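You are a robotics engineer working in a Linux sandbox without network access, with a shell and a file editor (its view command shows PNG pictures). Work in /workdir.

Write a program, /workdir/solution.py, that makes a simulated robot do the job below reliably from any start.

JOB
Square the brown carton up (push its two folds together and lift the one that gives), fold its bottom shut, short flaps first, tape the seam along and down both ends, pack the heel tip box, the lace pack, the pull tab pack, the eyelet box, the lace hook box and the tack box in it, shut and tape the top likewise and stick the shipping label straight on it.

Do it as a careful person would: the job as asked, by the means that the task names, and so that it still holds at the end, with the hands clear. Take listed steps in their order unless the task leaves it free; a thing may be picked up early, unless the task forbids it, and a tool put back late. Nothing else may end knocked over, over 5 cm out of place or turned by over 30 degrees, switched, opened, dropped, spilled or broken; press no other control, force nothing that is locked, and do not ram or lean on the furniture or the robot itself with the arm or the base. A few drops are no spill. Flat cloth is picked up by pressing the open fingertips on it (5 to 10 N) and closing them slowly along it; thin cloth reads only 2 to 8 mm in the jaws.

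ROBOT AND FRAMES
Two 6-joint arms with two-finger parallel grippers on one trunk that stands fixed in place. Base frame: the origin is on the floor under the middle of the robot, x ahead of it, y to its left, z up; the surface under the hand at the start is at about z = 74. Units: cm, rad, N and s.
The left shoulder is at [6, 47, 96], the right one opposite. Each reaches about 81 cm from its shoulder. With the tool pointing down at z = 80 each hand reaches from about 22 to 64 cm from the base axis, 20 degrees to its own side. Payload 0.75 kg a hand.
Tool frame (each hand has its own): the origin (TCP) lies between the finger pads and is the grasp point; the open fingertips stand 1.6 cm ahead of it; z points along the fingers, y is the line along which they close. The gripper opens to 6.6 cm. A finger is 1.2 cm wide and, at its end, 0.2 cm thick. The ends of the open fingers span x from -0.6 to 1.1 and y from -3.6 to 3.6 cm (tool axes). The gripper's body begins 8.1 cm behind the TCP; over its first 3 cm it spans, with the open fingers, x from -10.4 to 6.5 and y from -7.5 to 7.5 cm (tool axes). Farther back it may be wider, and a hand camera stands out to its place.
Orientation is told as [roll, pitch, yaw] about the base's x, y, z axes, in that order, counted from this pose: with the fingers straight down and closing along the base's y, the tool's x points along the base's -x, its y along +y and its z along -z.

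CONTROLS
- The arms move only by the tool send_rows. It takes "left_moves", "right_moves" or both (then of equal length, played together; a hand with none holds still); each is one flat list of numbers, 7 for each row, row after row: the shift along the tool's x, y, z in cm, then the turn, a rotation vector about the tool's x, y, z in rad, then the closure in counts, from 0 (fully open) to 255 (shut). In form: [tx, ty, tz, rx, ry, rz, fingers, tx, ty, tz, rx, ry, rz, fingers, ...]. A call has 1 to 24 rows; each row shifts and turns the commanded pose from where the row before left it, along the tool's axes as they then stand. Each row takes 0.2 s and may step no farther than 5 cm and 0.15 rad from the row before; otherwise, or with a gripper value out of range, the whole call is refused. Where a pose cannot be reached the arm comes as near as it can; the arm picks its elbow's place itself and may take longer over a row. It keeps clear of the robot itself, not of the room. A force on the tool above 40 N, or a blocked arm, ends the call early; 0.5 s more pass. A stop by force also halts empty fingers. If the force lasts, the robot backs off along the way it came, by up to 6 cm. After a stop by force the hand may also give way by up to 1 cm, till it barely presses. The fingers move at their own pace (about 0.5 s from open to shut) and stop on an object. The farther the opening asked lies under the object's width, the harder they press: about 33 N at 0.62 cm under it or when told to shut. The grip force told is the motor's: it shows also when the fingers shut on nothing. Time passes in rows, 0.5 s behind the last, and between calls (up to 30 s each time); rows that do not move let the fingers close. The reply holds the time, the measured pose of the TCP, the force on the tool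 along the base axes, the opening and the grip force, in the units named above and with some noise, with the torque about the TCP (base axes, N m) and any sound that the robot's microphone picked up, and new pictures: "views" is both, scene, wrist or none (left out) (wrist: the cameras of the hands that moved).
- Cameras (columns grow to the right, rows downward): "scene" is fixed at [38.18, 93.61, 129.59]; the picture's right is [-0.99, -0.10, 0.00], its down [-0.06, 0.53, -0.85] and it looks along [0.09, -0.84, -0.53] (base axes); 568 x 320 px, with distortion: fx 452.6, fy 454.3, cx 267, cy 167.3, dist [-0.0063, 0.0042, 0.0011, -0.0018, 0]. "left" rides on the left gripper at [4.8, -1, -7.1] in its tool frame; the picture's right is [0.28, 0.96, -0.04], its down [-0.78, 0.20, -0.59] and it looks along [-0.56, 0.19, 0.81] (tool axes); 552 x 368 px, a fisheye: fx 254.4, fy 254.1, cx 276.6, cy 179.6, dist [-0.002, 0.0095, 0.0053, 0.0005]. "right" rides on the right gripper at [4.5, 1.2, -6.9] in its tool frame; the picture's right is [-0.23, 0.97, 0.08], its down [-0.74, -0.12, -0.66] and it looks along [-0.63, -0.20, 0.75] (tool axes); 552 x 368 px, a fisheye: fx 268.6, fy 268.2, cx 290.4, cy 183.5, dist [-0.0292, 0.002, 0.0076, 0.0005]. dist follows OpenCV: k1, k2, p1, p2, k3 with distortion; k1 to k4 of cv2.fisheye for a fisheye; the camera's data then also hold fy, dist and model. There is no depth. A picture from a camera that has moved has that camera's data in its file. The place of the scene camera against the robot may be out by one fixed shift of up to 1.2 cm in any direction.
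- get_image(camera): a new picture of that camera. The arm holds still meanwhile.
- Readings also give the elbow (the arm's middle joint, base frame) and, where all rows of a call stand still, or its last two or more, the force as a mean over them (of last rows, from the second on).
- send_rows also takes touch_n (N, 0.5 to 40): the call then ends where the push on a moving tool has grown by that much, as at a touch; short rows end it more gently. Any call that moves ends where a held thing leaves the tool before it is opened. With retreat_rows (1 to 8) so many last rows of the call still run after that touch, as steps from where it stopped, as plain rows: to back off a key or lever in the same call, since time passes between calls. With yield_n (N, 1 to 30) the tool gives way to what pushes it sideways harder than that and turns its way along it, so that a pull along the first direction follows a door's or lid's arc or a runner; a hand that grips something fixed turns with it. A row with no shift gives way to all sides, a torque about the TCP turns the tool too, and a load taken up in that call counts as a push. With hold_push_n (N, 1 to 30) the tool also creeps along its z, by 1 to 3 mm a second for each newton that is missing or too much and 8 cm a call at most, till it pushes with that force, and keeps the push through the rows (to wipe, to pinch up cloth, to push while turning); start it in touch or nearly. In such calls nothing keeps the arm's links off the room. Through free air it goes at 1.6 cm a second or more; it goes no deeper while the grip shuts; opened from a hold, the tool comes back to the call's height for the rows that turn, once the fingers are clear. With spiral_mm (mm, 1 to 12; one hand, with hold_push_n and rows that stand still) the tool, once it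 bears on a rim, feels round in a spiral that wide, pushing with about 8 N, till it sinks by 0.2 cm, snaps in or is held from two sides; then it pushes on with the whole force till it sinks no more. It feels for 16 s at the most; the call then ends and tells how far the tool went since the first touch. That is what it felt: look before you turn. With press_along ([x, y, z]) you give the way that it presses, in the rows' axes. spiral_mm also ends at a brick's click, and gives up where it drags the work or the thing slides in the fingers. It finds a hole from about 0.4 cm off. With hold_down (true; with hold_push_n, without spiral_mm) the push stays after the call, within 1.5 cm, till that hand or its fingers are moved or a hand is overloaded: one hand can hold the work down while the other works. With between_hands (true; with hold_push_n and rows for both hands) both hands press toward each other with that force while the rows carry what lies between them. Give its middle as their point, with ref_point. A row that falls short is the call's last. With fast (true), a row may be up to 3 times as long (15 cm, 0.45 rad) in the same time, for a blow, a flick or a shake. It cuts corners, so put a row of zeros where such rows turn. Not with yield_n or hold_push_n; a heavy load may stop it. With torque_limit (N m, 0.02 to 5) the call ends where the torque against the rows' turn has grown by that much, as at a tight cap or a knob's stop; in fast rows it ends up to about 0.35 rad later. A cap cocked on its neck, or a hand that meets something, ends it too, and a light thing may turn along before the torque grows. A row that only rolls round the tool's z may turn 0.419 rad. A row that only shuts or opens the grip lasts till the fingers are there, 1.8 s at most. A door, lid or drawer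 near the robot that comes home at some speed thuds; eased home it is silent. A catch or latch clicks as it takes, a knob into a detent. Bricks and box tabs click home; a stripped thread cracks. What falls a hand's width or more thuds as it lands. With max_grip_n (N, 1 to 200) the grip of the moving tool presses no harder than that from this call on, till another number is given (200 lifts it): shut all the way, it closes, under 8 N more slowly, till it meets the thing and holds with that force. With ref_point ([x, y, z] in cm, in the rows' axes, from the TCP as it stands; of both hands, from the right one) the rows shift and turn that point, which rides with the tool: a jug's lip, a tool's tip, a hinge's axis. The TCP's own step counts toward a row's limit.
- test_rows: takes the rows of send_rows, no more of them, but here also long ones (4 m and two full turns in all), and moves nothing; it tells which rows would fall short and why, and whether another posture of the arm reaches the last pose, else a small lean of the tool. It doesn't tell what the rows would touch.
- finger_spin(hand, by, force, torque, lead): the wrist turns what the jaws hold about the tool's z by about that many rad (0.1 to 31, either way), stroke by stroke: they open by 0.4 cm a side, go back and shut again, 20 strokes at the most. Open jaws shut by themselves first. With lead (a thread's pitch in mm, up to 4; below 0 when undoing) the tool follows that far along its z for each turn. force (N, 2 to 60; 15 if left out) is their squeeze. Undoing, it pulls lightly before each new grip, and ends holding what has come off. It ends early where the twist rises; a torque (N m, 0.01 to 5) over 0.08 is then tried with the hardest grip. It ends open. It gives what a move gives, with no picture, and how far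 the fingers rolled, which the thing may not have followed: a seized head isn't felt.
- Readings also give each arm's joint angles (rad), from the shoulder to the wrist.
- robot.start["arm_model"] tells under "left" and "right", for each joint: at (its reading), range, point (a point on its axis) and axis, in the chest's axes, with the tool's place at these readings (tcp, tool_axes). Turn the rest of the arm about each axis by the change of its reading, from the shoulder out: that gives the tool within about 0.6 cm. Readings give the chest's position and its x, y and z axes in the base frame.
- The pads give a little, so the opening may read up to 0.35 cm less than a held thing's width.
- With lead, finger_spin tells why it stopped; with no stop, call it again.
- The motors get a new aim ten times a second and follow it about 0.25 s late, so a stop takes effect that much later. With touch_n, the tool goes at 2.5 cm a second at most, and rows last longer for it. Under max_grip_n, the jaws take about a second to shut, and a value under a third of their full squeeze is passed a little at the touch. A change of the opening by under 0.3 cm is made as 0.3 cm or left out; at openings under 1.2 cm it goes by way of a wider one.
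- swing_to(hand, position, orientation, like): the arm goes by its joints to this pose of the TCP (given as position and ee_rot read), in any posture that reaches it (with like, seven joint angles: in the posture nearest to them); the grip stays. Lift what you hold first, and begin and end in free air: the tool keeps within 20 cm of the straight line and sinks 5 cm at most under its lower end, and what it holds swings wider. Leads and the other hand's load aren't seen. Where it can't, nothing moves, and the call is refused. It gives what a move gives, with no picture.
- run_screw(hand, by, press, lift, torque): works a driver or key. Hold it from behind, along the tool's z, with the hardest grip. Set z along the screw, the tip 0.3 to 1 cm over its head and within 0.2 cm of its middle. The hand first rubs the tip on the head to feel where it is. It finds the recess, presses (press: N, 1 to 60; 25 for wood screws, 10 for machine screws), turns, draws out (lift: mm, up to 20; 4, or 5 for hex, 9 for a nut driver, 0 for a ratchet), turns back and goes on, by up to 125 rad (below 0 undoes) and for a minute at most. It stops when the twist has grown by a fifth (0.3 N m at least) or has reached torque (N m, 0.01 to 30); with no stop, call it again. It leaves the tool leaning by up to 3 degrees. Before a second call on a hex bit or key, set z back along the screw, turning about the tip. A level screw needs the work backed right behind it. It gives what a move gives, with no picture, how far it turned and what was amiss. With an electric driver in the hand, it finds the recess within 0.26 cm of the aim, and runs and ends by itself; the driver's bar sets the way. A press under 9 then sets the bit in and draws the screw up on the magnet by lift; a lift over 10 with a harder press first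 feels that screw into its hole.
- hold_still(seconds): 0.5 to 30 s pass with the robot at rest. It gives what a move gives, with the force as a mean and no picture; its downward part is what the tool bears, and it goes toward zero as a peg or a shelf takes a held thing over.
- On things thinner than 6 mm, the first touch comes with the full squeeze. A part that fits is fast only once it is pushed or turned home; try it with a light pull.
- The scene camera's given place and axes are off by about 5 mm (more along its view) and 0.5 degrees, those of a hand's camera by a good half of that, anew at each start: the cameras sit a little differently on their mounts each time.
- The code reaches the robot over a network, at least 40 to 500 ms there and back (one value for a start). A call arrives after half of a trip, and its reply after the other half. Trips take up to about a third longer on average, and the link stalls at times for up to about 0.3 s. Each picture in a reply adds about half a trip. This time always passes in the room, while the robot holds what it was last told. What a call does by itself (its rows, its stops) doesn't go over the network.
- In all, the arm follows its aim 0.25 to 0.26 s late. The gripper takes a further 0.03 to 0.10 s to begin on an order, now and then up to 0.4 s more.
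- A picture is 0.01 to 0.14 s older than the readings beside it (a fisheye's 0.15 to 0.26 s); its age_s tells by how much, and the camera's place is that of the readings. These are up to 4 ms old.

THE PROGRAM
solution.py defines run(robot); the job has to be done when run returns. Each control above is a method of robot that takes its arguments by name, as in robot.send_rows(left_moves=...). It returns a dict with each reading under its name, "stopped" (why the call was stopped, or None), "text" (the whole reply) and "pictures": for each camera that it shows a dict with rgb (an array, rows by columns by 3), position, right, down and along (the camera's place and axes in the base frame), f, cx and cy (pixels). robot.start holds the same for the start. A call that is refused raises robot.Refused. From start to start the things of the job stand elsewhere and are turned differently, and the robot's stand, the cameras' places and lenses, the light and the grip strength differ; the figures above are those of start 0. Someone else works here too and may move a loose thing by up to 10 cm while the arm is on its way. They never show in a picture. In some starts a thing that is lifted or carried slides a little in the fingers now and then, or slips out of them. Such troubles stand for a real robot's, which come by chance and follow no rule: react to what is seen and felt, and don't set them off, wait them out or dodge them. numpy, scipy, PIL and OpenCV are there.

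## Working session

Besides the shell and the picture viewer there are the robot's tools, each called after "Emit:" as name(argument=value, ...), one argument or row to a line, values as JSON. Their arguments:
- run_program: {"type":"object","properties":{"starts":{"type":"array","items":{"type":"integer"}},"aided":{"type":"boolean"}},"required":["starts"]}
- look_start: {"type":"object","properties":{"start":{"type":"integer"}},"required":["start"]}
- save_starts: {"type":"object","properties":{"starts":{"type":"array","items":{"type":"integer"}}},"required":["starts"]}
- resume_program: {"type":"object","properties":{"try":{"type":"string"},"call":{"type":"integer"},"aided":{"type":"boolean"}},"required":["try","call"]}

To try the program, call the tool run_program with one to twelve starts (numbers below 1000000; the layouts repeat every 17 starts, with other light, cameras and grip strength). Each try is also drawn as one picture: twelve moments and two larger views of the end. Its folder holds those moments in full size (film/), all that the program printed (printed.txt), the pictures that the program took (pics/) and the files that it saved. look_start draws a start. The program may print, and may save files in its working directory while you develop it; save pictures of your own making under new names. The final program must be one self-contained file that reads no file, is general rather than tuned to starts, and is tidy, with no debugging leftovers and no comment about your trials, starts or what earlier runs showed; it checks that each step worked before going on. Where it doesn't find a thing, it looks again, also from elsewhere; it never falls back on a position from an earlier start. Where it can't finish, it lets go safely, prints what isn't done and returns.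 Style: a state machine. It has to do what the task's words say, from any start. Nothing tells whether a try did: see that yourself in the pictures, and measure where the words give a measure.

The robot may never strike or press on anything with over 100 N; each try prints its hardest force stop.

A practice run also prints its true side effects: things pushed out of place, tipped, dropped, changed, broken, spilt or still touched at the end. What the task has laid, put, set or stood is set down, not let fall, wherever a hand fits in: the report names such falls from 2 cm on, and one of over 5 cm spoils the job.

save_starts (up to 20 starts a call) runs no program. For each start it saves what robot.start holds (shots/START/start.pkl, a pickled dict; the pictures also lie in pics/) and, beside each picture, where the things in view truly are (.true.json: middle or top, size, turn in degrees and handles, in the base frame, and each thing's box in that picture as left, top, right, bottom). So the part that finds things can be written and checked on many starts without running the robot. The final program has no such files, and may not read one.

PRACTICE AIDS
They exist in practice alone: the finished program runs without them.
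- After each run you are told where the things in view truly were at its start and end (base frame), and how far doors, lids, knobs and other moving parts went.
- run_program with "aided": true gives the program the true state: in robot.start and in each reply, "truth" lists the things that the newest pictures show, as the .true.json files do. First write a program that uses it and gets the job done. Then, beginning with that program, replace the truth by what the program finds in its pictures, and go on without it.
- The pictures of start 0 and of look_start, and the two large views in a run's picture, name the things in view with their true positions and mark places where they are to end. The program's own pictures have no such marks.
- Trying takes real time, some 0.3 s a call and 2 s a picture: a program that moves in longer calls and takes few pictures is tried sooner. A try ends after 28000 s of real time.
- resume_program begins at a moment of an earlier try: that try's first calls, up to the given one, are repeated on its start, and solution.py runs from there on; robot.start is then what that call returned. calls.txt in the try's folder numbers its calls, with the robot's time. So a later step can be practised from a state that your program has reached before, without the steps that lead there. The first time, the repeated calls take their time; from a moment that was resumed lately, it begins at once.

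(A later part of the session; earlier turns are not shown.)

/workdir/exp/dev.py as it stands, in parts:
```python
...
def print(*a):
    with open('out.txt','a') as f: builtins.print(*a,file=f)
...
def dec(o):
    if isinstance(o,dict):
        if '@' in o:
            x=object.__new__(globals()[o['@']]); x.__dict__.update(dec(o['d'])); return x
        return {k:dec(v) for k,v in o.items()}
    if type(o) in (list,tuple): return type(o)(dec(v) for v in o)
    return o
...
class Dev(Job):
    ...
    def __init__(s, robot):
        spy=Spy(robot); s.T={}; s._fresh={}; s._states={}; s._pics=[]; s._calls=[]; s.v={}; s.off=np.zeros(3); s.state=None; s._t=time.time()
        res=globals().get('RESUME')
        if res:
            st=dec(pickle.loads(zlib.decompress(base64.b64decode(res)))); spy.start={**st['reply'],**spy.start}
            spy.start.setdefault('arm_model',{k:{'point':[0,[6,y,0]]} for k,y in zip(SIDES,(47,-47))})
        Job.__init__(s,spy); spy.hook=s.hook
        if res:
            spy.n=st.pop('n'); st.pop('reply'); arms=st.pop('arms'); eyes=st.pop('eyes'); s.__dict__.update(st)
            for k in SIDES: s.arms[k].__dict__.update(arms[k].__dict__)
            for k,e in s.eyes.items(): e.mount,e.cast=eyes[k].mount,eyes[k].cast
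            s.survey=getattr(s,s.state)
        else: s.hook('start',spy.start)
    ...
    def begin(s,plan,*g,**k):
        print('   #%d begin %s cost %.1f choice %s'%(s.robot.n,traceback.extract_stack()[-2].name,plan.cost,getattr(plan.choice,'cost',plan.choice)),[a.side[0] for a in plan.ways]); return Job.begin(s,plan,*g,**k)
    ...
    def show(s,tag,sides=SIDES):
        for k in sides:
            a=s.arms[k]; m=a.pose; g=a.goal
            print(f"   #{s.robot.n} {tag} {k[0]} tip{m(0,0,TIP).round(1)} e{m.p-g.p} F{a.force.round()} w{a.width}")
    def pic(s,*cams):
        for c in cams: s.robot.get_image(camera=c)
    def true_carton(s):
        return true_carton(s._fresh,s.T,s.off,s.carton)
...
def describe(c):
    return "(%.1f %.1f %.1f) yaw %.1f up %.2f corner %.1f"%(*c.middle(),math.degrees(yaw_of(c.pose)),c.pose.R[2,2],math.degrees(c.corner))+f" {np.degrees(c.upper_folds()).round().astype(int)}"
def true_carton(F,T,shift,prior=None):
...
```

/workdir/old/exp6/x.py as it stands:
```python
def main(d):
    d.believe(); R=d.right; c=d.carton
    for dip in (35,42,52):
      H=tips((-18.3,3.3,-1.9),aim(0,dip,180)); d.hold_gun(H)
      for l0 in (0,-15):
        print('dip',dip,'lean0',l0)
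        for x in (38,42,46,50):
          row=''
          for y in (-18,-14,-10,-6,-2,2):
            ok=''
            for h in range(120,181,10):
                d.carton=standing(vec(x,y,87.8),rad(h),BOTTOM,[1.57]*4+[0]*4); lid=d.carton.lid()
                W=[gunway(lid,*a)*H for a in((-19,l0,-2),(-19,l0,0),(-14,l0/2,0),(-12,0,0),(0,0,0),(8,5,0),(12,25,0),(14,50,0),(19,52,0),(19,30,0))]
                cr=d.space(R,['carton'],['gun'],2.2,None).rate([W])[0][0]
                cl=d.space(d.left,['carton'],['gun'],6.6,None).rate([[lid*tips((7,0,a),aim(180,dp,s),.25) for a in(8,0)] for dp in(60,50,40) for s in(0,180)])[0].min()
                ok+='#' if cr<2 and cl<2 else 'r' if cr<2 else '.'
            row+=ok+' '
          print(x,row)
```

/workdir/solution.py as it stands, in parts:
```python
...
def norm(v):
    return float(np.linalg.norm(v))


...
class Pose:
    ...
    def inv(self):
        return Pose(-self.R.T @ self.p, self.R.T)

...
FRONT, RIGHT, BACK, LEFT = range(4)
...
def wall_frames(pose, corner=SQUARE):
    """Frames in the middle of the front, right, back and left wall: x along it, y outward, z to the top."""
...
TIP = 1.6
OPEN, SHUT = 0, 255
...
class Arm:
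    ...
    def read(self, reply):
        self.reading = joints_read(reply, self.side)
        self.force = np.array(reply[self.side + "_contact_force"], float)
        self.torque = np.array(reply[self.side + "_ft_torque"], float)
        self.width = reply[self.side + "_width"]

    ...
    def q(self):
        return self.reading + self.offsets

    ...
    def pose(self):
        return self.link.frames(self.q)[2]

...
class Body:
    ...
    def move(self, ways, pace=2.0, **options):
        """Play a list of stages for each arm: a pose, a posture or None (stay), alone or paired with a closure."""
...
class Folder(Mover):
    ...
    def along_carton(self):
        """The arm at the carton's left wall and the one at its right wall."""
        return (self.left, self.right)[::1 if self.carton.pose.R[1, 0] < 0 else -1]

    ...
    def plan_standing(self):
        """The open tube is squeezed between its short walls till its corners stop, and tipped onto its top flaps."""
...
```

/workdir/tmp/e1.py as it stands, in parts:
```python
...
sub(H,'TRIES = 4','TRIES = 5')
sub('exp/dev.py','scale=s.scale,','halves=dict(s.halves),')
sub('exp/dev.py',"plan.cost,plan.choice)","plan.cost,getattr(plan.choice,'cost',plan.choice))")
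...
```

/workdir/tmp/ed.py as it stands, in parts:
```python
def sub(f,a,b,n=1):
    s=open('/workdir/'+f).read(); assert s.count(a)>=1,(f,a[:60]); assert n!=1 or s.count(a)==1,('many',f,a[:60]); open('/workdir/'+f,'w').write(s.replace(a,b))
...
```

```bash
cd /workdir; cat src/h_job.py
```

```text
def on_tape_line(lid, s, lean, press):
    """Pose of the gun with its roller so far along the tape's line from the lid's middle, leaning back and pressed in."""
    beyond = abs(s) - (LONG / 2 + CARD)
    bend, off = np.clip(beyond / 2, 0, 1) * SQUARE, ROLLER - press
    roller = vec(np.sign(s) * (min(abs(s), LONG / 2 + CARD) + off * math.sin(bend)), 0, off * math.cos(bend) - max(beyond - 2, 0))
    return lid * Pose(roller, axes(vec(0, 1, 0), x=vec(-math.sin(rad(lean)), 0, -math.cos(rad(lean)))))


def gun_grasp(dip=41, along=-17.3, deep=-1.9):
    """The hand on the gun's handle; the gun hangs in the fingers till the handle's end bears on the hand."""
    return tips((along, HANDLE[1], deep), aim(0, dip, 180))


class Taper(Folder):
    """Working with the tape gun."""
    FAR_HALF = ((-19, 4, -2.5), (-19, 4, 2.0), (-15, 8, 2.0), (-14.4, 10, 0.5), (-13.2, 13, -0.3), (-11.3, 13, -0.3), (-11.3, 13, 1.3), (0, 5, 1.3))
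    NEAR_HALF = ((0, 5, 1.3), (6, 5, 1.3), (11, 10, 1.3), (11.5, 15, -0.3), (13.4, 35, -0.5), (15.2, 52, -0.5), (15.2, 52, 2.0), (19.5, 52, 2.2),
                 (19.5, 40, 2.0), (19.5, 30, 1.8), (19.5, 30, -3), (19, 38, -8))

    def __init__(self, robot):
        super().__init__(robot)
        self.gun = self.gun_home = self.grasp = None

    def note_gun(self, pose):
        self.gun, self.things["gun"] = pose, gun_parts(pose)

    def hold_gun(self, grasp):
        self.grasp, gun = grasp, grasp.inv()
        self.right.carry(np.c_[gun(GUN_BALLS[:, :3]), GUN_BALLS[:, 3]], (0.5, gun(-11, 4.5, -0.3)), gun.R[:, 2])

    def plan_at_gun(self, gun, heights):
        """The hand may be a little skew on the handle, where its wrist would be at a stop."""
        holds = list(itertools.product(range(50, 81, 6), (0, -6, 6, -12, 12), (0, -6, 6)))
        grasps = [gun * tips(gun_grasp()(0, 0, TIP), rx(rad(roll)) @ aim(skew, dip, 180)) for dip, skew, roll in holds]
        return self.plan(self.right, [[grasp.moved(UP * above) for above in heights] for grasp in grasps],
                         [dip / 20 - 2.5 + abs(skew) / 8 + abs(roll) / 5 for dip, skew, roll in holds], touch=["gun", "table"], width=5, margin=1.5)

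    def take_gun(self):
        """Lift the gun with a light grip, so that it swings down till its handle bears on the hand, then hold it fast."""
        arm = self.right
        finder = lambda views, span: find_gun(views, vec(*self.gun(ROLL_AXLE)[:2], self.table), span)
        self.note_gun(self.search("tape gun", arm, self.gun(-17, 5, 0), 27, finder)[0])
        plan = self.plan_at_gun(self.gun, (7, 0, 14))
        self.begin(plan, gap(5))
        self.confirm("tape gun", arm, self.gun, GUN_RED, RED)
        self.gun_home = self.gun_home or self.gun
        self.follow(plan, 1, 2, pace=1.2)
        self.settle(arm)
        self.set_grip([arm], SHUT, max_grip_n=16)
        self.check(1.2 < arm.width < 3, "the hand has missed the tape gun")
        del self.things["gun"]
        self.hold_gun(gun_grasp())
        self.follow(plan, 2, pace=0.8)
        self.set_grip([arm], SHUT, max_grip_n=200)

    def see_grasp(self):
        """Show the gun to the left hand's camera, to learn how it hangs in the fingers."""
        arm = self.right
        shown = [[Pose((x, y, self.table + z), rz(rad(yaw))) * Pose(-ROLL_AXLE) * self.grasp]
                 for x in (40, 46) for y in (8, 0) for z in (24, 32) for yaw in (40, 60, 80)]
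        self.begin(self.plan(arm, shown, margin=4), pace=2.5)
        hub = (arm.pose * self.grasp.inv())(-15, 5, 0)
        views = [self.look((self.left, hub, 24, sight))[0] for sight in ((0.6, -0.5, -0.7), (-0.1, -0.6, -0.8))]
        held = lambda x: gun_grasp(*x[:3]) * Pose((0, x[3], 0), rz(x[4]) @ rx(x[5]))
        shape = lambda x: Boxes((arm.pose * held(x).inv() * part, half) for part, half in GUN_RED)
        fit = max((Fit(views, shape, (dip, -17.3, -1.9, 0, 0, 0), (8, 0.3, 0.3, 0.1, 0.02, 0.02), RED, 0.4, 0.8).run(20, 12, 6, 3, 3)
                   for dip in (41, 55)), key=lambda fit: fit.share)
        print("   grasp", fit.x, fit.share)
        if fit.share < 0.4:
            raise Setback("the tape gun is not in the hand as it should be")
        self.hold_gun(held(fit.x))

    def put_gun_back(self):
        arm, grasp = self.right, self.grasp
        arm.carry()
        plan = self.plan_at_gun(self.gun_home, (14, 7, 0, 8))
        self.hold_gun(grasp)
        self.begin(plan, pace=2.5)
        self.follow(plan, 1, 3, pace=0.6)
        self.note_gun(self.gun_home)
        self.gun_home = self.grasp = None
        arm.carry()
        self.set_grip([arm], gap(5))
        self.follow(plan, 3)

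    def plan_tape(self):
        """The gun's way, and a hold for the left hand, for the far half of the seam; its choice is the same for the near half."""
        lid, grasp, halves = self.carton.lid(), self.grasp, []
        room = dict(touch=["carton"], without=self.carton.upper_parts() + ["gun"], margin=1.5)
        self.hold_gun(grasp or gun_grasp())
        way = [on_tape_line(lid, *stage) * self.grasp for stage in self.FAR_HALF + self.NEAR_HALF]
        whole, middle = self.plan(self.right, [way], width=2, **room), len(self.FAR_HALF)
        astride = [tips((7, 0, 0), aim(heading, dip, spin), 0.25) for dip in (60, 50, 40) for spin in (0, 180) for heading in (180, 165)]
        aside = [tips((x, -6.3, 0), aim(heading, dip, spin), 0.25)
                 for x in (5, 1) for heading in (90, 115, 140) for dip in (35, 50) for spin in (0, 90, 180, 270)]
        for first, last, holds, width, high in ((0, middle, astride, 6.6, 9), (middle, len(way), aside, 0, 4)):
            steps = [first, first, *range(first, last)]
            gun = Plan(whole.cost / 2, {self.right: [way[i] for i in steps]}, {self.right: whole.angles[self.right][steps]})
            ways = [[(lid * hold).moved(UP * above) for above in (high, 4) + (-1.7,) * (last - first)] for hold in holds]
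            halves.append(self.best_together([(hold, gun) for hold in self.rated(self.left, ways, width=width, **room)], 3))
        if not grasp:
            self.grasp = None
            self.right.carry()
        far, near = halves
        return Plan(far.cost + near.cost, far.ways, far.angles, near)

    def tape_hangs_on(self):
        """Whether tape has been heard to come off the roll since it was last heard to be cut."""
        return re.findall(r"\b(?:rip|snap)\b", self.heard)[-1:] == ["rip"]

    def run_tape(self):
        """Tape up the far end, along the seam and down the near end, while the left hand holds the flaps and the carton."""
        left, right = self.left, self.right
        far = self.plan_tape()
        near = far.choice
        self.begin(far, OPEN, SHUT, pace=2.5)
        self.confirm_carton()
        self.follow(far, 1, 3, pace=1.0)
        self.carton.upper_folds()[:] = SQUARE
        self.follow(far, 3, 4, pace=0.5)
        self.follow(far, 4, pace=0.5)
        self.go({left: far.ways[left][1:2]})
        self.travel({left: near.angles[left][0]}, SHUT)
        self.go({left: near.ways[left][2:3]}, pace=1.0)
        self.go({right: near.ways[right][3:-4]}, pace=0.5)
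        self.cut_tape(near.ways[right][-5:])
        self.go({left: near.ways[left][1:2]})

    def cut_tape(self, way):
        """Tip the blade into the tape and draw back; again and harder, if no snap is heard."""
        inward = -self.carton.lid().R[:, 0]
        for more in (0, 0.5, 1.0):
            self.move({self.right: [pose.moved(inward * more) for pose in way[:3]]}, pace=0.5)
            if not self.tape_hangs_on():
                break
        self.go({self.right: way[3:]}, pace=0.7)

    def tape_seen(self, views):
        """The share of the seam, and of the strip down each end, that the pictures show under tape."""
        lid, shares = self.carton.lid(), []
        views = views + self.look(*((arm, lid(end * LONG / 2, 0, -3), 24, lid.R @ (-end, 0, -1)) for arm, end in ((self.left, 1), (self.right, -1))))
        for view in views:
            view.hide(self.carton.boxes())
        for first, last in ((-11, 11), (-17, -15), (15, 17)):
            strip = np.array([[on_tape_line(lid, s, 0, ROLLER - 0.1)(0, 0, y) for s in np.linspace(first, last, 12)] for y in (-0.8, 0.8)])
            tape, card = plan_view(views, strip, TAPE), plan_view(views, strip, CARDBOARD)
            shares.append(float((tape >= card).mean()))
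            print("   tape", tape.mean(), card.mean())
        return shares


class Packer(Taper):
    """Putting the goods in and the label on."""
    SLOTS = {"heel tip box": (1, 1), "lace pack": (1, -1), "pull tab pack": (-1, 1), "eyelet box": (-1, -1), "lace hook box": (0, 1), "tack box": (0, -1)}

    def __init__(self, robot):
        super().__init__(robot)
        self.halves = {}
        self.packed = {}
        self.label, self.label_laid = None, None
        self.carried = None

    def note_item(self, name, foot):
        self.things[name] = [(foot.ahead(self.halves[name][2]), self.halves[name])]

    def floor(self):
        """Frame on the carton's floor, with x along it and away from the left shoulder."""
        along = self.carton.pose.R[:, 0] * np.sign(self.carton.pose.R[:, 0] @ (self.carton.middle() - self.left.link.shoulder))
        return Pose((*self.carton.middle()[:2], self.table + 2 * CARD), axes(UP, x=along))

    def slot(self, name):
        """How far along its row an item goes: to an end wall, or midway between its neighbours."""
        end, row = self.SLOTS[name]
        if end:
            return self.packed.get(name) or end * (LONG / 2 - 0.5 - self.halves[name][0])
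        return sum(self.slot(other) - side * self.halves[other][0] for other, (side, r) in self.SLOTS.items() if side and r == row) / 2

    def plans_in(self, name):
        """Ways to set an item down in its slot, each with the tilt in the fingers that it asks for."""
        floor, half, x, row = self.floor(), self.halves[name], self.slot(name), self.SLOTS[name][1]

        def inside(share, above, lean, spin, roll=20):
            R = rx(rad(roll * row)) @ aim(0, 90 - lean, spin)
            return floor * tips((share * x, 11 * R[1, 2], max(2 * half[2] - 1.9, 0.7) + 0.34 * half[1] + above), R, 0.25)

        puts = list(itertools.product(range(-44, 45, 4), (0, 180)))
        ways = [[inside(0.4, 20, max(lean, 12), spin, 8), inside(0.8, 8, max(lean, 0.7 * lean), spin), inside(0.92, 2.5, lean, spin), inside(1, 0, lean, spin)]
                for lean, spin in puts]
        plans = self.rated(self.left, ways, margin=1.2, touch=["carton", "table"], width=2 * half[1] + 0.9)
        return [(plan, -lean if spin else lean) for plan, (lean, spin) in zip(plans, puts)]

    def plan_packing(self):
        return max(min(self.plans_in(name))[0] for name in self.SLOTS if name not in self.packed)

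    def plans_on(self, name):
        """Ways to take an item by its long sides, each with its tilt in the fingers; a far one may have to be taken askew."""
        (item, half), = self.things[name]
        plans = []
        for skew in (0, -12, 12, -24, 24):
            width = 2 * half[1] / math.cos(rad(skew)) + abs(skew) / 35 + 1.4
            picks = list(itertools.product(range(-54, 55, 9), (skew, 180 + skew), (0, -8, 8, -16, 16, -24, 24, -32, 32)))
            grasps = [item * tips((0, 0, max(half[2] - 1.9, 0.7 - half[2]) + abs(roll) / 25), aim(heading, 90 - tilt) @ rx(rad(roll)), 0.25)
                      for tilt, heading, roll in picks]
            bias = [abs(roll) / 7 + (tilt / 60) ** 2 + abs(skew) / 6 + 10 * max(width - 6.6, 0) for tilt, _, roll in picks]
            takes = self.rated(self.left, [[grasp.ahead(-2).moved(UP * 4), grasp] for grasp in grasps], bias, 1.0,
                               touch=["table", "board"], without=[name], width=min(width, 6.6))
            plans += [(take, tilt) for take, (tilt, _, _) in zip(takes, picks)]
            for take, pick in zip(takes, picks):
                take.choice = pick
        return sorted(plans)[:60]

    def see_item(self, name):
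        """Find an item anew; if it is not found as it lay, it may have come to lie on another face."""
        (item, half), = self.things[name]
        foot, sizes = item.ahead(-half[2]).p, np.sort(half)

        def finder(views, span):
            found = [(find_item(views, name, half, foot, span), half)]
            if found[0][0][0] < 0.6:
                found += [(find_item(views, name, sizes[order], foot, span), sizes[order]) for order in ([2, 1, 0], [2, 0, 1], [1, 0, 2])]
            best, self.halves[name] = max(found, key=lambda entry: entry[0][0])
            return best

        self.note_item(name, self.search(name, self.left, foot, 22, finder)[0])
        return self.things[name][0]

    def pack_item(self, name):
        """Take an item and set it down in its slot."""
        arm, (item, half) = self.left, self.see_item(name)
        (take, _), (put, _) = min(itertools.product(self.plans_on(name), self.plans_in(name)),
                                  key=lambda pair: pair[0][0].cost + pair[1][0].cost + ((pair[0][1] - pair[1][1]) / 18) ** 2)
        print("   pack", name, take.choice, _, take.cost, put.cost)
        if put.cost > self.LIMIT:
            raise Setback("the hand does not reach into the carton")
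        self.begin(take, gap(take.width))
        self.confirm(name, arm, item, [(Pose(), half)], edge_tint(name))
        self.follow(take, 1, pace=1.0)
        self.settle(arm, within=0.25)
        self.go({arm: [(None, SHUT)]}, max_grip_n=15)
        if abs(arm.width - 2 * half[1]) > 1.2:
            raise Setback("the hand has missed the " + name)
        held = take.ways[arm][1].inv() * item
        arm.carry(np.array([(*held(s * (half[0] - half[1]), 0, 0), half[1] * 1.15) for s in (-1, 1)]), (0.1, held.p))
        self.carried = name, take, self.things.pop(name)
        self.follow(take, 0, 1)
        self.begin(put, pace=3.0)
        self.confirm_carton()
        self.follow(put, 1, 3, pace=1.2)
        self.settle(arm, within=0.25)
        self.follow(put, 3, pace=0.8)
        self.carried = None
        self.things[name] = [(arm.pose * held, half)]
        arm.carry()
        self.set_grip([arm], gap(arm.width + 0.9), max_grip_n=200)
        self.go({arm: [put.ways[arm][3].ahead(-2.5)] + put.ways[arm][1::-1]})

    def see_inside(self, name):
        """Look into the carton for an item, and note where it lies."""
        for sight in (-UP, self.floor().R @ (-0.25 * np.sign(self.slot(name)), 0, -1)):
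            views = self.look((self.left, self.floor().p, 33, sight))
            self.see_carton(views=views + self.pictures("scene"))
            views[0].hide(self.carton.boxes())
            sure, foot, _ = find_item(views, name, self.halves[name], self.floor().p, 9, edge_tint(name))
            print("   inside", name, sure, self.floor().inv() * foot, self.slot(name))
            if sure > 0.4 and oblong((LONG / 2, SHORT / 2))(self.floor().inv()(foot.p)[:2]) < 0:
                self.packed[name] = self.floor().inv()(foot.p)[0]
                self.things.pop(name, None)
                return True
        return False

    def note_label(self, pose):
        self.label, self.things["feeder"] = pose, [(pose * Pose((2.6, 0, -0.05 - FEEDER[2])), FEEDER)]

    def take_label(self):
        """Pinch the label's free end and peel it off the feeder. Gives the skew and spin of the hand on it."""
        arm = self.right
        self.note_label(self.search("shipping label", arm, self.label.p, 24, lambda views, span: find_label(views, self.label.p, span))[0])
        stages = ((-10, 1.2), (-4.4, 0), (-4.4, 1), (-4.6, 3), (-5.5, 6), (-8, 9), (-12, 12))
        holds = list(itertools.product((0, -10, 10), range(15, 46, 5), (90, 270)))
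        ways = [[self.label * tips((x, 0, z), aim(*hold), 0.25) for x, z in stages] for hold in holds]
        laying = {spin: min(self.plan_label(0, spin).cost, 2 * self.LIMIT) for spin in (90, 270)}
        plan = self.plan(arm, ways, [abs(skew) / 5 + abs(dip - 20) / 10 + laying[spin] / 2 for skew, dip, spin in holds], touch=["feeder"], width=3, margin=1.2)
        self.begin(plan, gap(3))
        self.confirm("shipping label", arm, self.label, [(Pose(), LABEL)], GREY)
        self.settle(arm)
        self.follow(plan, 1, 2, pace=1.0)
        self.settle(arm)
        self.set_grip([arm], SHUT)
        self.follow(plan, 2, pace=0.6)
        left_behind = locate(self.pictures(arm.side, "scene"), [(Pose(), LABEL)], PAPER, [(0, self.label)], (1, 1, 0.2, 0.1, 0.001))[0]
        print("   left behind", left_behind)
        self.check(left_behind < 0.55, "the hand has missed the shipping label")
        up = vec(0, np.sign(arm.pose.R[2, 1]), 0)
        arm.carry(np.array([(x, -up[1] * z / 4, z + TIP, 2.2) for x in (-2, 2) for z in (3, 8)]), up=up)
        return holds[plan.choice][::2]

    def label_places(self):
        """Where the leaflet shows the label: along the seam, in the middle of a long flap."""
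        return [self.carton.lid() * Pose((0, y, 0), rz(yaw)) for y in (3.9, -3.9) for yaw in (math.pi, 0)]

    def plan_label(self, skew=0, spin=270):
        """The right hand lays the label down from its far end on, while the left one holds the carton."""
        lid, plans = self.carton.lid(), []
        stages = ((-2.5, 10), (-2.2, 6.5), (-3.2, 4.5), (-4, 2.5), (-4.3, 1.3), (-5.4, 1.3), (-6.5, 1.3), (-9, 2), (-10, 8))
        for number, place in enumerate(self.label_places()):
            lays = [[place * tips((x, 0, z), aim(skew, dip, spin), 0.25) for x, z in stages] for dip in (28, 35)]
            holds = [[tips(2.15 * lid.p - 1.15 * place.p + UP * above, lid.R @ aim(heading, dip, roll), 0.25) for above in (4,) + (-1.2,) * 8]
                     for heading in (90, 115, 140) for dip in (35, 50, 65) for roll in (90, 270)]
            plans.append(self.plan_each({self.left: holds, self.right: lays}, touch=["carton"], width=1.4))
            plans[-1].choice = number
        return min(plans)

    def lay_label(self, hold):
        plan = self.plan_label(*hold)
        self.begin(plan, SHUT, pace=2.5)
        self.confirm_carton()
        self.follow(plan, 1, 2, pace=1.0)
        self.settle(self.right)
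        self.follow(plan, 2, 5, pace=0.5)
        self.right.carry()
        self.label_laid = self.label_places()[plan.choice]
        self.set_grip([self.right], gap(1.4))
        self.follow(plan, 5, 8, pace=0.4)
        self.follow(plan, 8)
        self.go({self.left: plan.ways[self.left][:1]})

    def see_label(self):
        """Find the label on the carton."""
        self.see_carton()
        lid = self.carton.lid().p
        self.label_laid = self.search("label on the carton", self.right, lid, 26, lambda views, _: find_label(views, lid, 8))[0]
        print("   label", self.carton.lid().inv() * self.label_laid)
        return self.label_laid

    def press_label(self):
        ways = [[self.label_laid * tips((x, 0, z), aim(heading, dip, spin), 0.25) for x in (3.8, 0, -3.8) for z in (3, -1.2, 3)]
                for heading in range(0, 360, 45) for dip in (70, 85) for spin in (0, 180)]
        plan = min(self.plan(arm, ways, touch=["carton"], width=3) for arm in self.arms.values())
        self.begin(plan, gap(3))
        for first in (0, 2, 5, 8):
            self.follow(plan, first, first + (3 if first else 2), pace=0.7)


class Job(Packer):
    """The job as a state machine: each state does a step, checks it, and names the state that comes next."""
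    TRIES = 5

    def survey(self):
        self.things = {"unknown": [(Pose((60, 0, self.table)), (40, 90, 10)), (Pose((88, 0, self.table + 14)), (30, 50, 20))]}
        self.carton, views = None, []
        for arm in self.arms.values():
            self.anchor(arm)
        for x, y, dip, spin in ((36, 42, 84, 0), (42, 38, 80, 150), (34, 15, 86, 0)):
            self.travel({arm: arm.link.postures(Pose((x, -arm.link.sign * y, 108), aim(0, dip, -arm.link.sign * spin)))[0] for arm in self.arms.values()}, OPEN)
            views += self.pictures(*SIDES, *["scene"] * (not views))
        score, guess = find_flat_carton(views, self.table)
        if score < 0.3:
            raise Setback("the flat carton is not to be seen")
        for arm in self.arms.values():
            views += self.look_round(arm, Carton(lying(*guess), FLAT).middle())
        fit = calibrate(views, self.eyes.values(), guess)
        print("   calibrated", score, fit.share, fit.x[:4], np.degrees(self.left.offsets), np.degrees(self.right.offsets))
        for arm in self.arms.values():
            self.anchor(arm)
        if fit.share < 0.7:
            raise Setback("the pictures of the flat carton do not agree")
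        self.table, self.carton, self.views = fit.x[3], Carton(lying(*fit.x[:4]), FLAT), views
        return self.take_stock

    def take_stock(self):
        tint, self.outline = find_table_top(self.views, self.carton, self.table)
        sure, leaflet, _ = find_leaflet(self.views, self.table, tint)
        if sure > 0.4:
            self.things["leaflet"] = [(leaflet * part * Pose((3, 0, 0)), np.add(half, (3, 0, 0))) for part, half in LEAFLET]
        board, scale = self.search("spares board", self.left, (50, 36, self.table), 38, lambda views, _: find_board(views, self.table), self.views)
        self.things["board"] = [(board.moved(-BOARD * UP), BOARD * scale)]
        near = vec(52, -28, self.table)
        self.note_gun(self.search("tape gun", self.right, near, 35, lambda views, _: find_gun(views, near, 30), self.views)[0])
        near = vec(66, -28, self.table + 2 * FEEDER[2])
        self.note_label(self.search("shipping label", self.right, near, 30, lambda views, _: find_label(views, near, 30), self.views)[0])
        views = [self.look((self.left, board.p, 32, sight))[0] for sight in ((0, 0, -1), (0.3, 0.6, -1), (0.3, -0.6, -1))]
        found = {}
        for name, (size, _) in ITEMS.items():
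            finder = lambda views, span: find_item(views, name, vec(*size) / 2, board.p, span + 4)
            found[name] = self.search(name, self.left, board.p, 32, finder, views)
        scale = np.median([scale for _, scale in found.values()]) + 0.01
        for name, (foot, _) in found.items():
            self.halves[name] = vec(*ITEMS[name][0]) * scale / 2
            self.note_item(name, foot)
        del self.things["unknown"]
        return self.square_up

    def square_up(self):
        if self.carton.corner < 0.2:
            self.bring_to_site(self.FLAT_SITE, self.plan_opening)
            self.open_up()
        self.check(self.carton.corner > rad(55), "the carton has not stayed open")
        return self.stand

    def stand(self):
        if not self.carton.stands():
            self.stand_up()
        self.check(self.carton.stands(), "the carton does not stand")
        return self.shut_short_flaps

    def shut_short_flaps(self):
        if self.carton.upper_folds()[1::2].max() < 0.25:
            self.bring_to_site(self.FOLDING_SITE, self.plan_short, *[self.plan_tuck] * bool(self.taped), corner=None if self.taped else SQUARE)
            self.check(abs(self.carton.corner - SQUARE) < rad(4), "the carton is not square")
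        self.fold_short()
        self.check(self.carton.upper_folds()[1::2].min() > rad(55), "a short flap has not stayed down")
        return self.shut_long_flaps

    def shut_long_flaps(self):
        if self.carton.upper_folds()[1::2].min() < rad(79) and self.carton.upper_folds()[::2].max() < 0.5:
            self.bring_to_site(self.PACKING_SITE, self.plan_tuck)
            self.tuck()
        self.bring_to_site(self.TAPING_SITE, self.plan_tape, self.plan_long)
        self.fold_long()
        self.check(self.carton.upper_folds().min() > rad(35), "a flap has not stayed down")
        return self.tape

    def tape(self):
        if self.plan_tape().cost > self.LIMIT - 4 * self.setbacks:
            self.bring_to_site(self.TAPING_SITE, self.plan_tape)
        self.take_gun()
        self.see_grasp()
        self.run_tape()
        self.put_gun_back()
        shares = self.tape_seen(self.see_carton())
        print("   tape", shares)
        self.check(self.carton.upper_folds()[::2].min() > rad(80), "the tape does not hold the flaps")
        self.carton.upper_folds()[:] = SQUARE
        self.taped.add(self.carton.upper_end())
        return self.stick_label if TOP in self.taped else self.turn

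    def turn(self):
        if self.carton.upper_end() == BOTTOM:
            self.bring_to_site(self.PACKING_SITE, self.plan_turning)
            self.turn_over()
        self.check(self.carton.upper_end() == TOP, "the carton does not stand on its bottom")
        return self.pack

    def pack(self):
        waiting = [name for name in ITEMS if name not in self.packed]
        name = waiting[0]
        if not (self.setbacks and self.see_inside(name)):
            self.bring_to_site(self.PACKING_SITE, self.plan_packing)
            self.pack_item(name)
            self.check(self.see_inside(name), "the %s is not in the carton" % name)
        return self.pack if waiting[1:] else self.shut_short_flaps

    def stick_label(self):
        if not self.label_laid:
            self.bring_to_site(self.TAPING_SITE, self.plan_label)
            self.lay_label(self.take_label())
        self.see_label()
        self.press_label()
        self.check(abs(wrap(yaw_of(self.see_label()) - yaw_of(self.carton.pose), SQUARE)) < rad(8), "the label is not straight")
        return self.finish

    def finish(self):
        self.park(self.left, self.right)

    def let_go(self):
        """Put down what the hands hold, and take them off what they touch."""
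        if self.carried:
            name, take, self.things[name] = self.carried
            if self.left.width > 2:
                self.travel({self.left: take.angles[self.left][0]}, pace=3.0)
                self.follow(take, 1, pace=1.0)
            else:
                self.note_item(name, Pose((*self.left.pose.p[:2], self.table + BOARD[2])))
            self.carried = None
        if self.grasp and self.right.width > 1.2:
            self.put_gun_back()
        self.grasp = None
        for arm in self.arms.values():
            arm.carry()
            self.move({arm: [(None, gap(arm.width + 1.5)), None, None]}, max_grip_n=200)
            away = arm.goal.ahead(-3).moved(UP * 2)
            if arm.link.slack(arm.link.nearest(away, arm.goal_q)) > 0.03:
                self.move({arm: [away]}, pace=1.0)

    def undone(self):
        steps = [("squaring the carton up", self.carton and self.carton.corner > rad(55)), ("shutting and taping the bottom", BOTTOM in self.taped)]
        steps += [("packing the " + name, name in self.packed) for name in ITEMS]
        steps += [("shutting and taping the top", TOP in self.taped), ("sticking the label on straight", False)]
        return ", ".join(step for step, done in steps if not done)

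    def give_up(self):
        for step in (self.let_go, self.finish):
            try:
                step()
            except (Setback, self.robot.Refused) as trouble:
                self.report(step, trouble)
        print("Not done: " + self.undone())

    def run(self):
        state = self.survey
        while state:
            if self.setbacks == self.TRIES:
                return self.give_up()
            try:
                if self.setbacks:
                    self.let_go()
                    if self.carton:
                        self.see_carton()
                state, self.setbacks = self.enter(state), 0
            except (Setback, self.robot.Refused) as trouble:
                self.setbacks += 1
                self.report(state, trouble)

    def enter(self, state):
        return state()

    def report(self, state, trouble):
        print("%s: %s" % (state.__name__, trouble))
```

```bash
cd /workdir; ls -d runs/077*; d=$(ls -d runs/077*104*); grep -nE "^==|^!!|TXT|seen|TRUE|begin|given|pinch" $d/out.txt | sed -n 1,45p | cut -c1-170; cat calls.py
```

```text
runs/077_start102
runs/077_start103
runs/077_start104
runs/077_start105
runs/077_start106
runs/077_start107
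runs/077_start108
runs/077_start109
1:== survey #0 t0 real0 cpu0
2:   TXT 22 left hand out of reach, approached as far as the arm can: row 3 (row 3: the arm can't take that pose from this posture; short by 0.9 cm and 
3:!! #23 survey a pose is out of reach [('survey', 1932), ('look_round', 1210), ('travel', 1157), ('arrives', 1142), ('go', 1120)]
6:== survey #26 t54 real49 cpu1
8:== take_stock #82 t195 real171 cpu4
19:== square_up #88 t206 real187 cpu8
22:   #88 begin shift cost 1.3 choice 1 ['l', 'r']
25:       seen  (43.1 -0.7 74.9) yaw -88.6 up 0.00 corner 2.2 [0 0 0 0]
26:   #99 begin open_up cost 0.6 choice (-1, 8) ['l', 'r']
28:   pinch -0.16460574837897923 1.0685233305444228 2.5173747213709228
29:   given 1.7481490386920042
31:       seen  (43.3 -1.1 83.1) yaw -88.2 up 0.00 corner 83.2 [0 0 0 0]
32:== stand #117 t268 real267 cpu10
33:   #117 begin stand_up cost 0.3 choice 0 ['l', 'r']
35:   TXT 122 heard: thud
36:   TXT 122 stopped in row 19 (right hand): the force on the tool passed its limit at 40 N
37:   TXT 125 stopped in row 3 (right hand): the force on the tool passed its limit at 40 N
38:   TXT 128 stopped in row 3 (right hand): the force on the tool passed its limit at 40 N
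39:!! #130 stand stopped in row 3 (right hand): the force on the tool passed its limit at 40 N (t [('stand', 1974), ('stand_up', 1459), ('follow', 1116), ('go', 1120)]
44:       seen  (40.9 -2.9 83.1) yaw -89.9 up 0.00 corner 88.9 [0 0 0 0]
45:== stand #138 t310 real317 cpu11
46:   #138 begin stand_up cost 0.3 choice 0 ['l', 'r']
48:   TXT 143 stopped in row 19 (right hand): the force on the tool passed its limit at 40 N
49:   TXT 146 stopped in row 3 (right hand): the force on the tool passed its limit at 45 N
50:   TXT 149 stopped in row 3 (right hand): the force on the tool passed its limit at 44 N
51:!! #151 stand stopped in row 3 (right hand): the force on the tool passed its limit at 44 N (t [('stand', 1974), ('stand_up', 1459), ('follow', 1116), ('go', 1120)]
56:       seen  (38.9 -5.0 83.1) yaw -90.1 up 0.00 corner 90.0 [ 0 -1  1  0]
57:== stand #159 t351 real365 cpu12
58:   #159 begin stand_up cost 0.3 choice 0 ['l', 'r']
60:   TXT 164 stopped in row 19 (right hand): the force on the tool passed its limit at 42 N
61:   TXT 167 stopped in row 3 (right hand): the force on the tool passed its limit at 47 N
62:   TXT 170 stopped in row 3 (right hand): the force on the tool passed its limit at 47 N
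63:!! #172 stand stopped in row 3 (right hand): the force on the tool passed its limit at 47 N (t [('stand', 1974), ('stand_up', 1459), ('follow', 1116), ('go', 1120)]
68:       seen  (38.4 -7.1 83.1) yaw -92.6 up 0.00 corner 92.7 [ 0 -1  0  0]
69:== stand #181 t394 real417 cpu13
70:   #181 begin stand_up cost 0.3 choice 0 ['l', 'r']
72:   TXT 186 stopped in row 18 (right hand): the force on the tool passed its limit at 42 N
73:   TXT 189 stopped in row 4 (right hand): the force on the tool passed its limit at 43 N
74:   TXT 192 stopped in row 3 (right hand): the force on the tool passed its limit at 51 N
75:!! #194 stand stopped in row 3 (right hand): the force on the tool passed its limit at 51 N (t [('stand', 1974), ('stand_up', 1459), ('follow', 1116), ('go', 1120)]
79:       seen  (36.9 -8.6 83.1) yaw -95.4 up 0.00 corner 87.8 [ 0 -1  1  0]
80:== stand #202 t435 real468 cpu13
81:   #202 begin stand_up cost 0.7 choice 0 ['l', 'r']
83:   TXT 208 stopped in row 18 (right hand): the force on the tool passed its limit at 42 N
84:   TXT 211 stopped in row 4 (right hand): the force on the tool passed its limit at 45 N
import sys,pickle,numpy as np
np.set_printoptions(suppress=True,precision=1,linewidth=200)
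for n,name,st,t,tag,A in pickle.load(open('/workdir/runs/%s/calls.pkl'%sys.argv[1],'rb')):
    if int(sys.argv[2])<=n<=int(sys.argv[3]):
        print(n,name[:5],'STOP' if st else '',[x for x in tag if x not in('go','move','play','follow','<lambda>','run','enter','main')][-1:],*['%s%s e%s F%s w%.1f'%(k[0],p,p-g,np.round(F).astype(int),w) for k,(p,g,F,w) in A.items() if len(sys.argv)<5 or k[0] in sys.argv[4]])
```

```bash
cd /workdir; for s in 104 105 106; do echo $s; d=runs/077_start$s; grep -nE "^==|^!!|seen|TRUE|given" $d/out.txt | sed -n '/square_up/,$p' | head -9 | cut -c1-120;  done; python3 calls.py 077_start104 118 130; for s in 102 103 107 108 109; do d=runs/077_start$s; sed -n '/== square_up/,/== shut_short/p' $d/out.txt | grep -E "seen|TXT" | tail -3 | cut -c1-110; done; ls runs/077_start104 runs/077_start104/film
```

```text
104
19:== square_up #88 t206 real187 cpu8
25:       seen  (43.1 -0.7 74.9) yaw -88.6 up 0.00 corner 2.2 [0 0 0 0]
29:   given 1.7481490386920042
31:       seen  (43.3 -1.1 83.1) yaw -88.2 up 0.00 corner 83.2 [0 0 0 0]
32:== stand #117 t268 real267 cpu10
39:!! #130 stand stopped in row 3 (right hand): the force on the tool passed its limit at 40 N (t [('stand', 1974), ('st
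44:       seen  (40.9 -2.9 83.1) yaw -89.9 up 0.00 corner 88.9 [0 0 0 0]
45:== stand #138 t310 real317 cpu11
51:!! #151 stand stopped in row 3 (right hand): the force on the tool passed its limit at 44 N (t [('stand', 1974), ('st
105
14:== square_up #61 t143 real131 cpu7
20:       seen  (38.6 2.7 75.2) yaw -98.6 up 0.00 corner 1.7 [0 0 0 1]
24:   given 1.7337230450104417
26:       seen  (38.7 2.0 83.4) yaw -98.2 up 0.00 corner 83.0 [0 0 0 0]
27:== stand #92 t213 real215 cpu9
33:!! #105 stand stopped in row 3 (right hand): the force on the tool passed its limit at 46 N (t [('stand', 1974), ('st
37:       seen  (38.6 0.5 83.4) yaw -99.0 up 0.00 corner 85.4 [0 0 0 0]
38:== stand #113 t255 real264 cpu10
44:!! #126 stand stopped in row 3 (right hand): the force on the tool passed its limit at 47 N (t [('stand', 1974), ('st
106
14:== square_up #59 t118 real113 cpu8
20:       seen  (41.0 -0.9 75.6) yaw -100.7 up 0.00 corner 1.7 [0 0 0 0]
24:   given 1.8799673315196834
26:       seen  (41.4 -1.5 83.8) yaw -100.6 up 0.00 corner 84.5 [0 0 0 0]
27:== stand #87 t174 real186 cpu10
33:!! #100 stand stopped in row 3 (right hand): the force on the tool passed its limit at 45 N (t [('stand', 1974), ('st
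38:       seen  (38.1 -2.3 83.8) yaw -105.5 up 0.00 corner 86.6 [-1 -1  1  0]
39:== stand #108 t210 real229 cpu11
48:       seen  (35.2 -1.5 88.6) yaw -123.5 up -1.00 corner 100.0 [0 0 0 0]
118 send_  ['arrives'] l[42.7 16.  85.8] e[-0.2 -0.  -0. ] F[ 0 -2  5] w6.6 r[ 43.9 -18.1  95.2] e[0.1 0.  0.1] F[4 1 6] w6.6
120 send_  ['stand_up'] l[43.  10.9 78. ] e[0.  0.2 0. ] F[-8  6  8] w6.6 r[ 43.6 -12.8  87.7] e[-0.1  0.  -0. ] F[-13  -7   5] w6.6
121 send_  ['stand_up'] l[43.6  8.9 89.6] e[ 0.5  1.  -0.2] F[-12  18   7] w6.6 r[ 44.2 -10.9  89.2] e[ 0.5 -0.8 -0.2] F[-10 -16   5] w6.6
122 send_ STOP ['stand_up'] l[44.3  8.2 95.8] e[1.3 0.3 5.4] F[11 -4 -1] w6.5 r[ 45.8 -11.   98. ] e[ 2.7 -0.9  7.6] F[10  2  0] w6.5
123 swing  ['stand_up'] l[44.3  8.2 95.8] e[0. 0. 0.] F[ 0  0 -1] w6.6 r[ 45.8 -10.9  97.7] e[ 2.7 -0.9  7.3] F[11  2 -1] w6.1
124 swing  ['stand_up'] l[44.3  8.2 95.8] e[-0.  0.  0.] F[-1  1  0] w6.6 r[ 45.8 -10.9  97.7] e[0. 0. 0.] F[-2 -1  0] w6.1
125 send_ STOP ['stand_up'] l[44.4  8.2 95.7] e[1.3 0.2 5.3] F[ 7 -3 -1] w6.5 r[ 45.9 -11.1  98.1] e[ 2.7 -1.   7.7] F[ 0  0 -5] w6.4
126 swing  [] l[44.3  8.2 95.8] e[-0.  0.  0.] F[-2  0 -1] w6.6 r[ 45.8 -11.   97.9] e[ 2.7 -1.   7.5] F[6 2 0] w6.1
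127 swing  [] l[44.3  8.2 95.8] e[-0.  0.  0.] F[ 0 -1  0] w6.6 r[ 45.8 -11.   97.9] e[0. 0. 0.] F[-1  1 -2] w6.1
128 send_ STOP [] l[44.4  8.3 95.7] e[1.3 0.3 5.3] F[-2 -1  2] w6.5 r[ 45.8 -11.1  97.9] e[ 2.7 -1.1  7.5] F[ 3  0 -3] w6.2
129 swing  [] l[44.3  8.2 95.7] e[-0.1 -0.1  0. ] F[-6  2  0] w6.5 r[ 45.8 -11.1  97.8] e[ 2.7 -1.1  7.4] F[ 1 -1 -1] w6.1
130 swing  [] l[44.3  8.2 95.7] e[-0.1 -0.1  0. ] F[-6  2 -1] w6.5 r[ 45.8 -11.1  97.8] e[0. 0. 0.] F[ 3  2 -2] w6.1
       seen  (42.9 0.8 82.9) yaw -87.6 up 0.00 corner 85.1 [-1  0  0  0]
       seen  (40.7 0.7 87.8) yaw -102.0 up -1.00 corner 101.5 [-2  0  0  0]
   TXT 105 stopped in row 4 (left hand): the force on the tool passed its limit at 40 N
       seen  (33.3 0.8 83.9) yaw -89.9 up 0.00 corner 83.8 [0 0 0 0]
       seen  (30.5 1.0 88.7) yaw -104.9 up -1.00 corner 101.3 [-3  1  2  1]
       seen  (41.6 -4.4 83.1) yaw -97.2 up 0.00 corner 84.0 [0 1 0 0]
       seen  (39.3 -4.1 87.9) yaw -112.8 up -1.00 corner 100.9 [-1  0  1  0]
   TXT 223 stopped in row 3 (left hand): the force on the tool passed its limit at 46 N
       seen  (38.6 3.6 82.5) yaw -80.2 up 0.00 corner 84.6 [1 0 0 0]
       seen  (36.0 3.6 87.4) yaw -97.0 up -1.00 corner 101.7 [-2  0  0  0]
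       seen  (41.5 -7.5 74.2) yaw -86.9 up 0.00 corner 2.3 [0 0 1 0]
       seen  (41.9 -7.5 82.4) yaw -87.0 up 0.00 corner 87.4 [0 1 1 0]
       seen  (38.4 -7.4 87.2) yaw -110.9 up -1.00 corner 102.2 [-2 -1  1  0]
runs/077_start104:
calls.pkl
calls.txt
film
film.png
out.txt
pics
pics.pkl
printed.txt
solution.py
states.pkl

runs/077_start104/film:
00_0s.png
01_30s.png
02_52s.png
03_86s.png
04_127s.png
05_182s.png
06_225s.png
07_275s.png
08_352s.png
09_401s.png
10_436s.png
11_481s.png
```

```bash
cd /workdir; sed -n 1457,1461p runs/077_start104/solution.py; sed -n 120,124p runs/077_start104/calls.txt | cut -c1-400; python3 calls.py 077_start107 88 100 | grep stand_up; python3 calls.py 077_start102 80 110 | grep stand_up
```

```text
        self.confirm_carton()
        self.follow(plan, 1, 8, pace=0.7)
        self.follow(plan, 8, 13, pace=1.5)
        self.carton = Carton(standing(self.table, BOTTOM), rad(100)).at(*(tube.middle() - 3 * tube.pose.R[:, 2])[:2], yaw_of(tube.pose) - rad(18))
        self.follow(plan, 13, pace=0.8)
120 280.0 s send_rows
121 284.4 s send_rows
122 289.1 s send_rows
123 290.1 s swing_to
124 291.1 s swing_to
82 send_  ['stand_up'] l[42.5 12.6 77.7] e[ 0.   0.1 -0.1] F[-9  6  8] w6.6 r[ 43.5 -11.2  87.3] e[ 0.1 -0.2 -0.3] F[-10  -6   5] w6.6
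83 send_  ['stand_up'] l[43.1 10.8 89.6] e[ 0.5  1.  -0.2] F[-13  20   9] w6.6 r[44.1 -9.6 88.3] e[ 0.8 -1.4 -0.9] F[-11 -21   5] w6.6
84 send_  ['stand_up'] l[43.5 11.1 89.9] e[ 0.9  1.3 -0.4] F[-13  18   5] w6.6 r[43.6 -9.4 90.2] e[ 0.8 -1.2 -0.1] F[-13 -15   6] w6.6
85 send_  ['stand_up'] l[40.2 17.8 92.7] e[-0.  -0.  -0.1] F[ 11  -4 -10] w6.6 r[ 45.1 -16.3  92.9] e[-0.   0.   0.2] F[12  4 -9] w6.6
```

View /workdir/runs/077_start104/film.png

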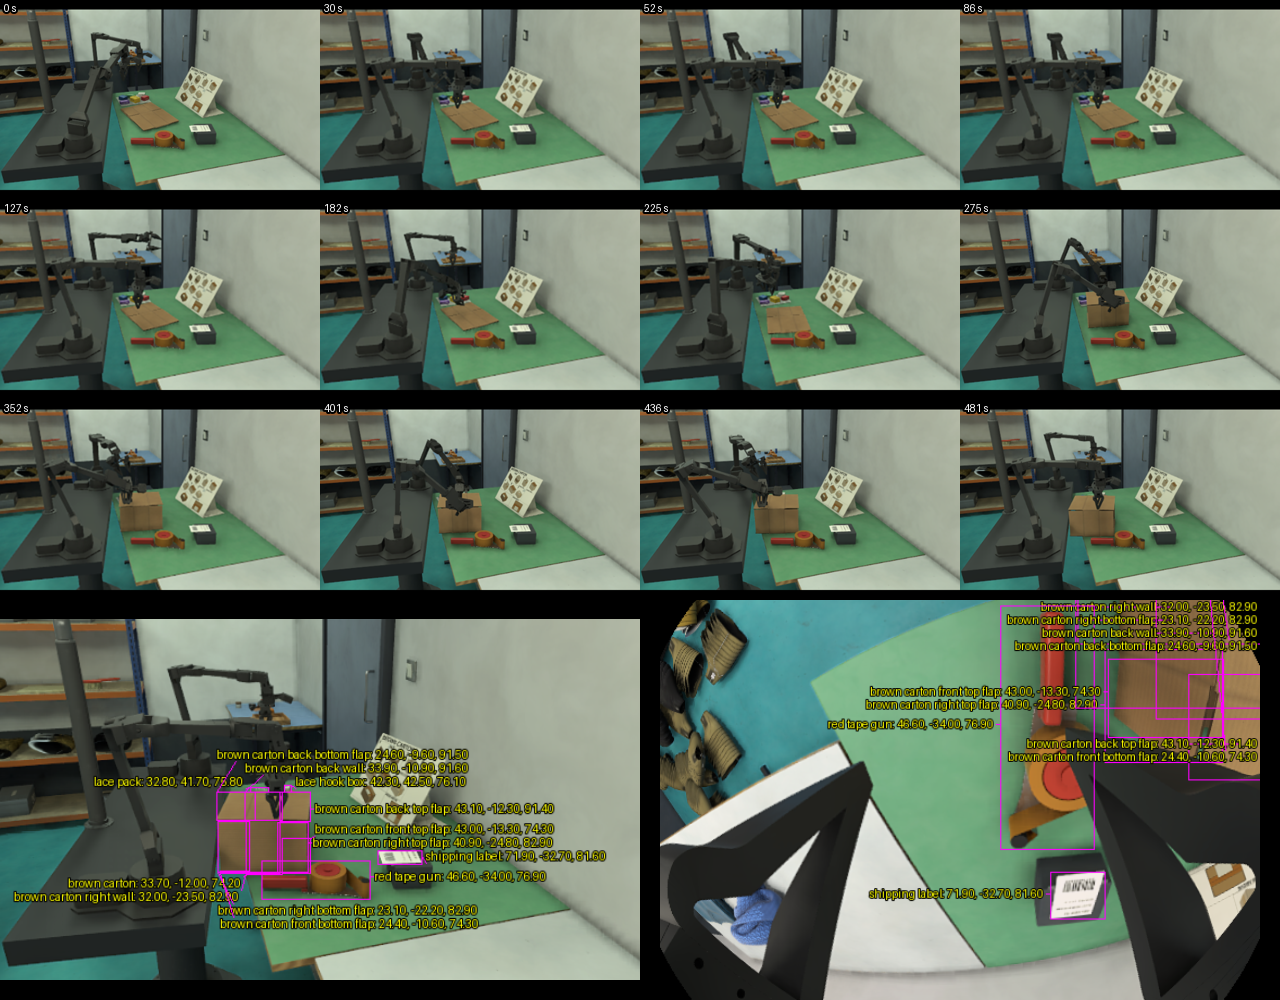

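```bash
cd /workdir; cat > mk.sh <<'EOF'
#!/bin/bash
# mk.sh exp/x.py [run_dir call]...
cd /workdir; cat src/[a-h]_*.py exp/dev.py $1 > solution.py; shift
if [ -n "$1" ]; then python3 - "$@" >> solution.py <<'PY'
import pickle,base64,sys
a=sys.argv[1:]
print('RESUME=',[base64.b64encode(pickle.load(open('runs/%s/states.pkl'%d,'rb'))[int(n)]) for d,n in zip(a[::2],a[1::2])])
PY
fi
python3 -c "import ast;ast.parse(open('solution.py').read())"
EOF
python3 - <<'EOF'
import sys; sys.path.insert(0,'tmp')
from ed import *
sub('exp/dev.py',"st=dec(pickle.loads(zlib.decompress(base64.b64decode(res))));","st=dec(min((pickle.loads(zlib.decompress(base64.b64decode(r))) for r in res),key=lambda q:abs(q['reply']['t']-spy.start.get('t',0))+sum(norm(np.subtract(q['reply'][k],spy.start.get(k,0))) for k in ('left_position','right_position'))));")
EOF
cat tmp/ed.py
cat > exp/stand.py <<'EOF'
def main(d):
    s=d
    print('keys',[k for k in d.robot._r.start])
    plan, tube = s.plan_standing(), s.carton
    s.begin(plan, OPEN)
    for i in range(1,13):
        ok=s.move({arm: way[i:i+1] for arm, way in plan.ways.items()}, pace=0.7 if i<8 else 1.5)
        if i<4: continue
        s.show('st%d'%i); s.pic('scene'); c=s.true_carton()
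        if c:
            W=wall_frames(c.pose,c.corner); print('    TRUE',describe(c))
            for arm,k in zip(s.along_carton(),(LEFT,RIGHT)):
                w=W[k].inv(); print('      ',arm.side,'tips',w(arm.pose(-0.25,3.3,TIP)),w(arm.pose(-0.25,-3.3,TIP)),'z',w.R@arm.pose.R[:,2])
        if not ok: break
EOF
./mk.sh exp/stand.py 077_start104 117 077_start105 92
```

```text
def sub(f,a,b,n=1):
    s=open('/workdir/'+f).read(); assert s.count(a)>=1,(f,a[:60]); assert n!=1 or s.count(a)==1,('many',f,a[:60]); open('/workdir/'+f,'w').write(s.replace(a,b))
def between(f,a,b,new):
    s=open('/workdir/'+f).read(); i=s.index(a); j=s.index(b,i) if b else len(s); open('/workdir/'+f,'w').write(s[:i]+new+s[j:])
```

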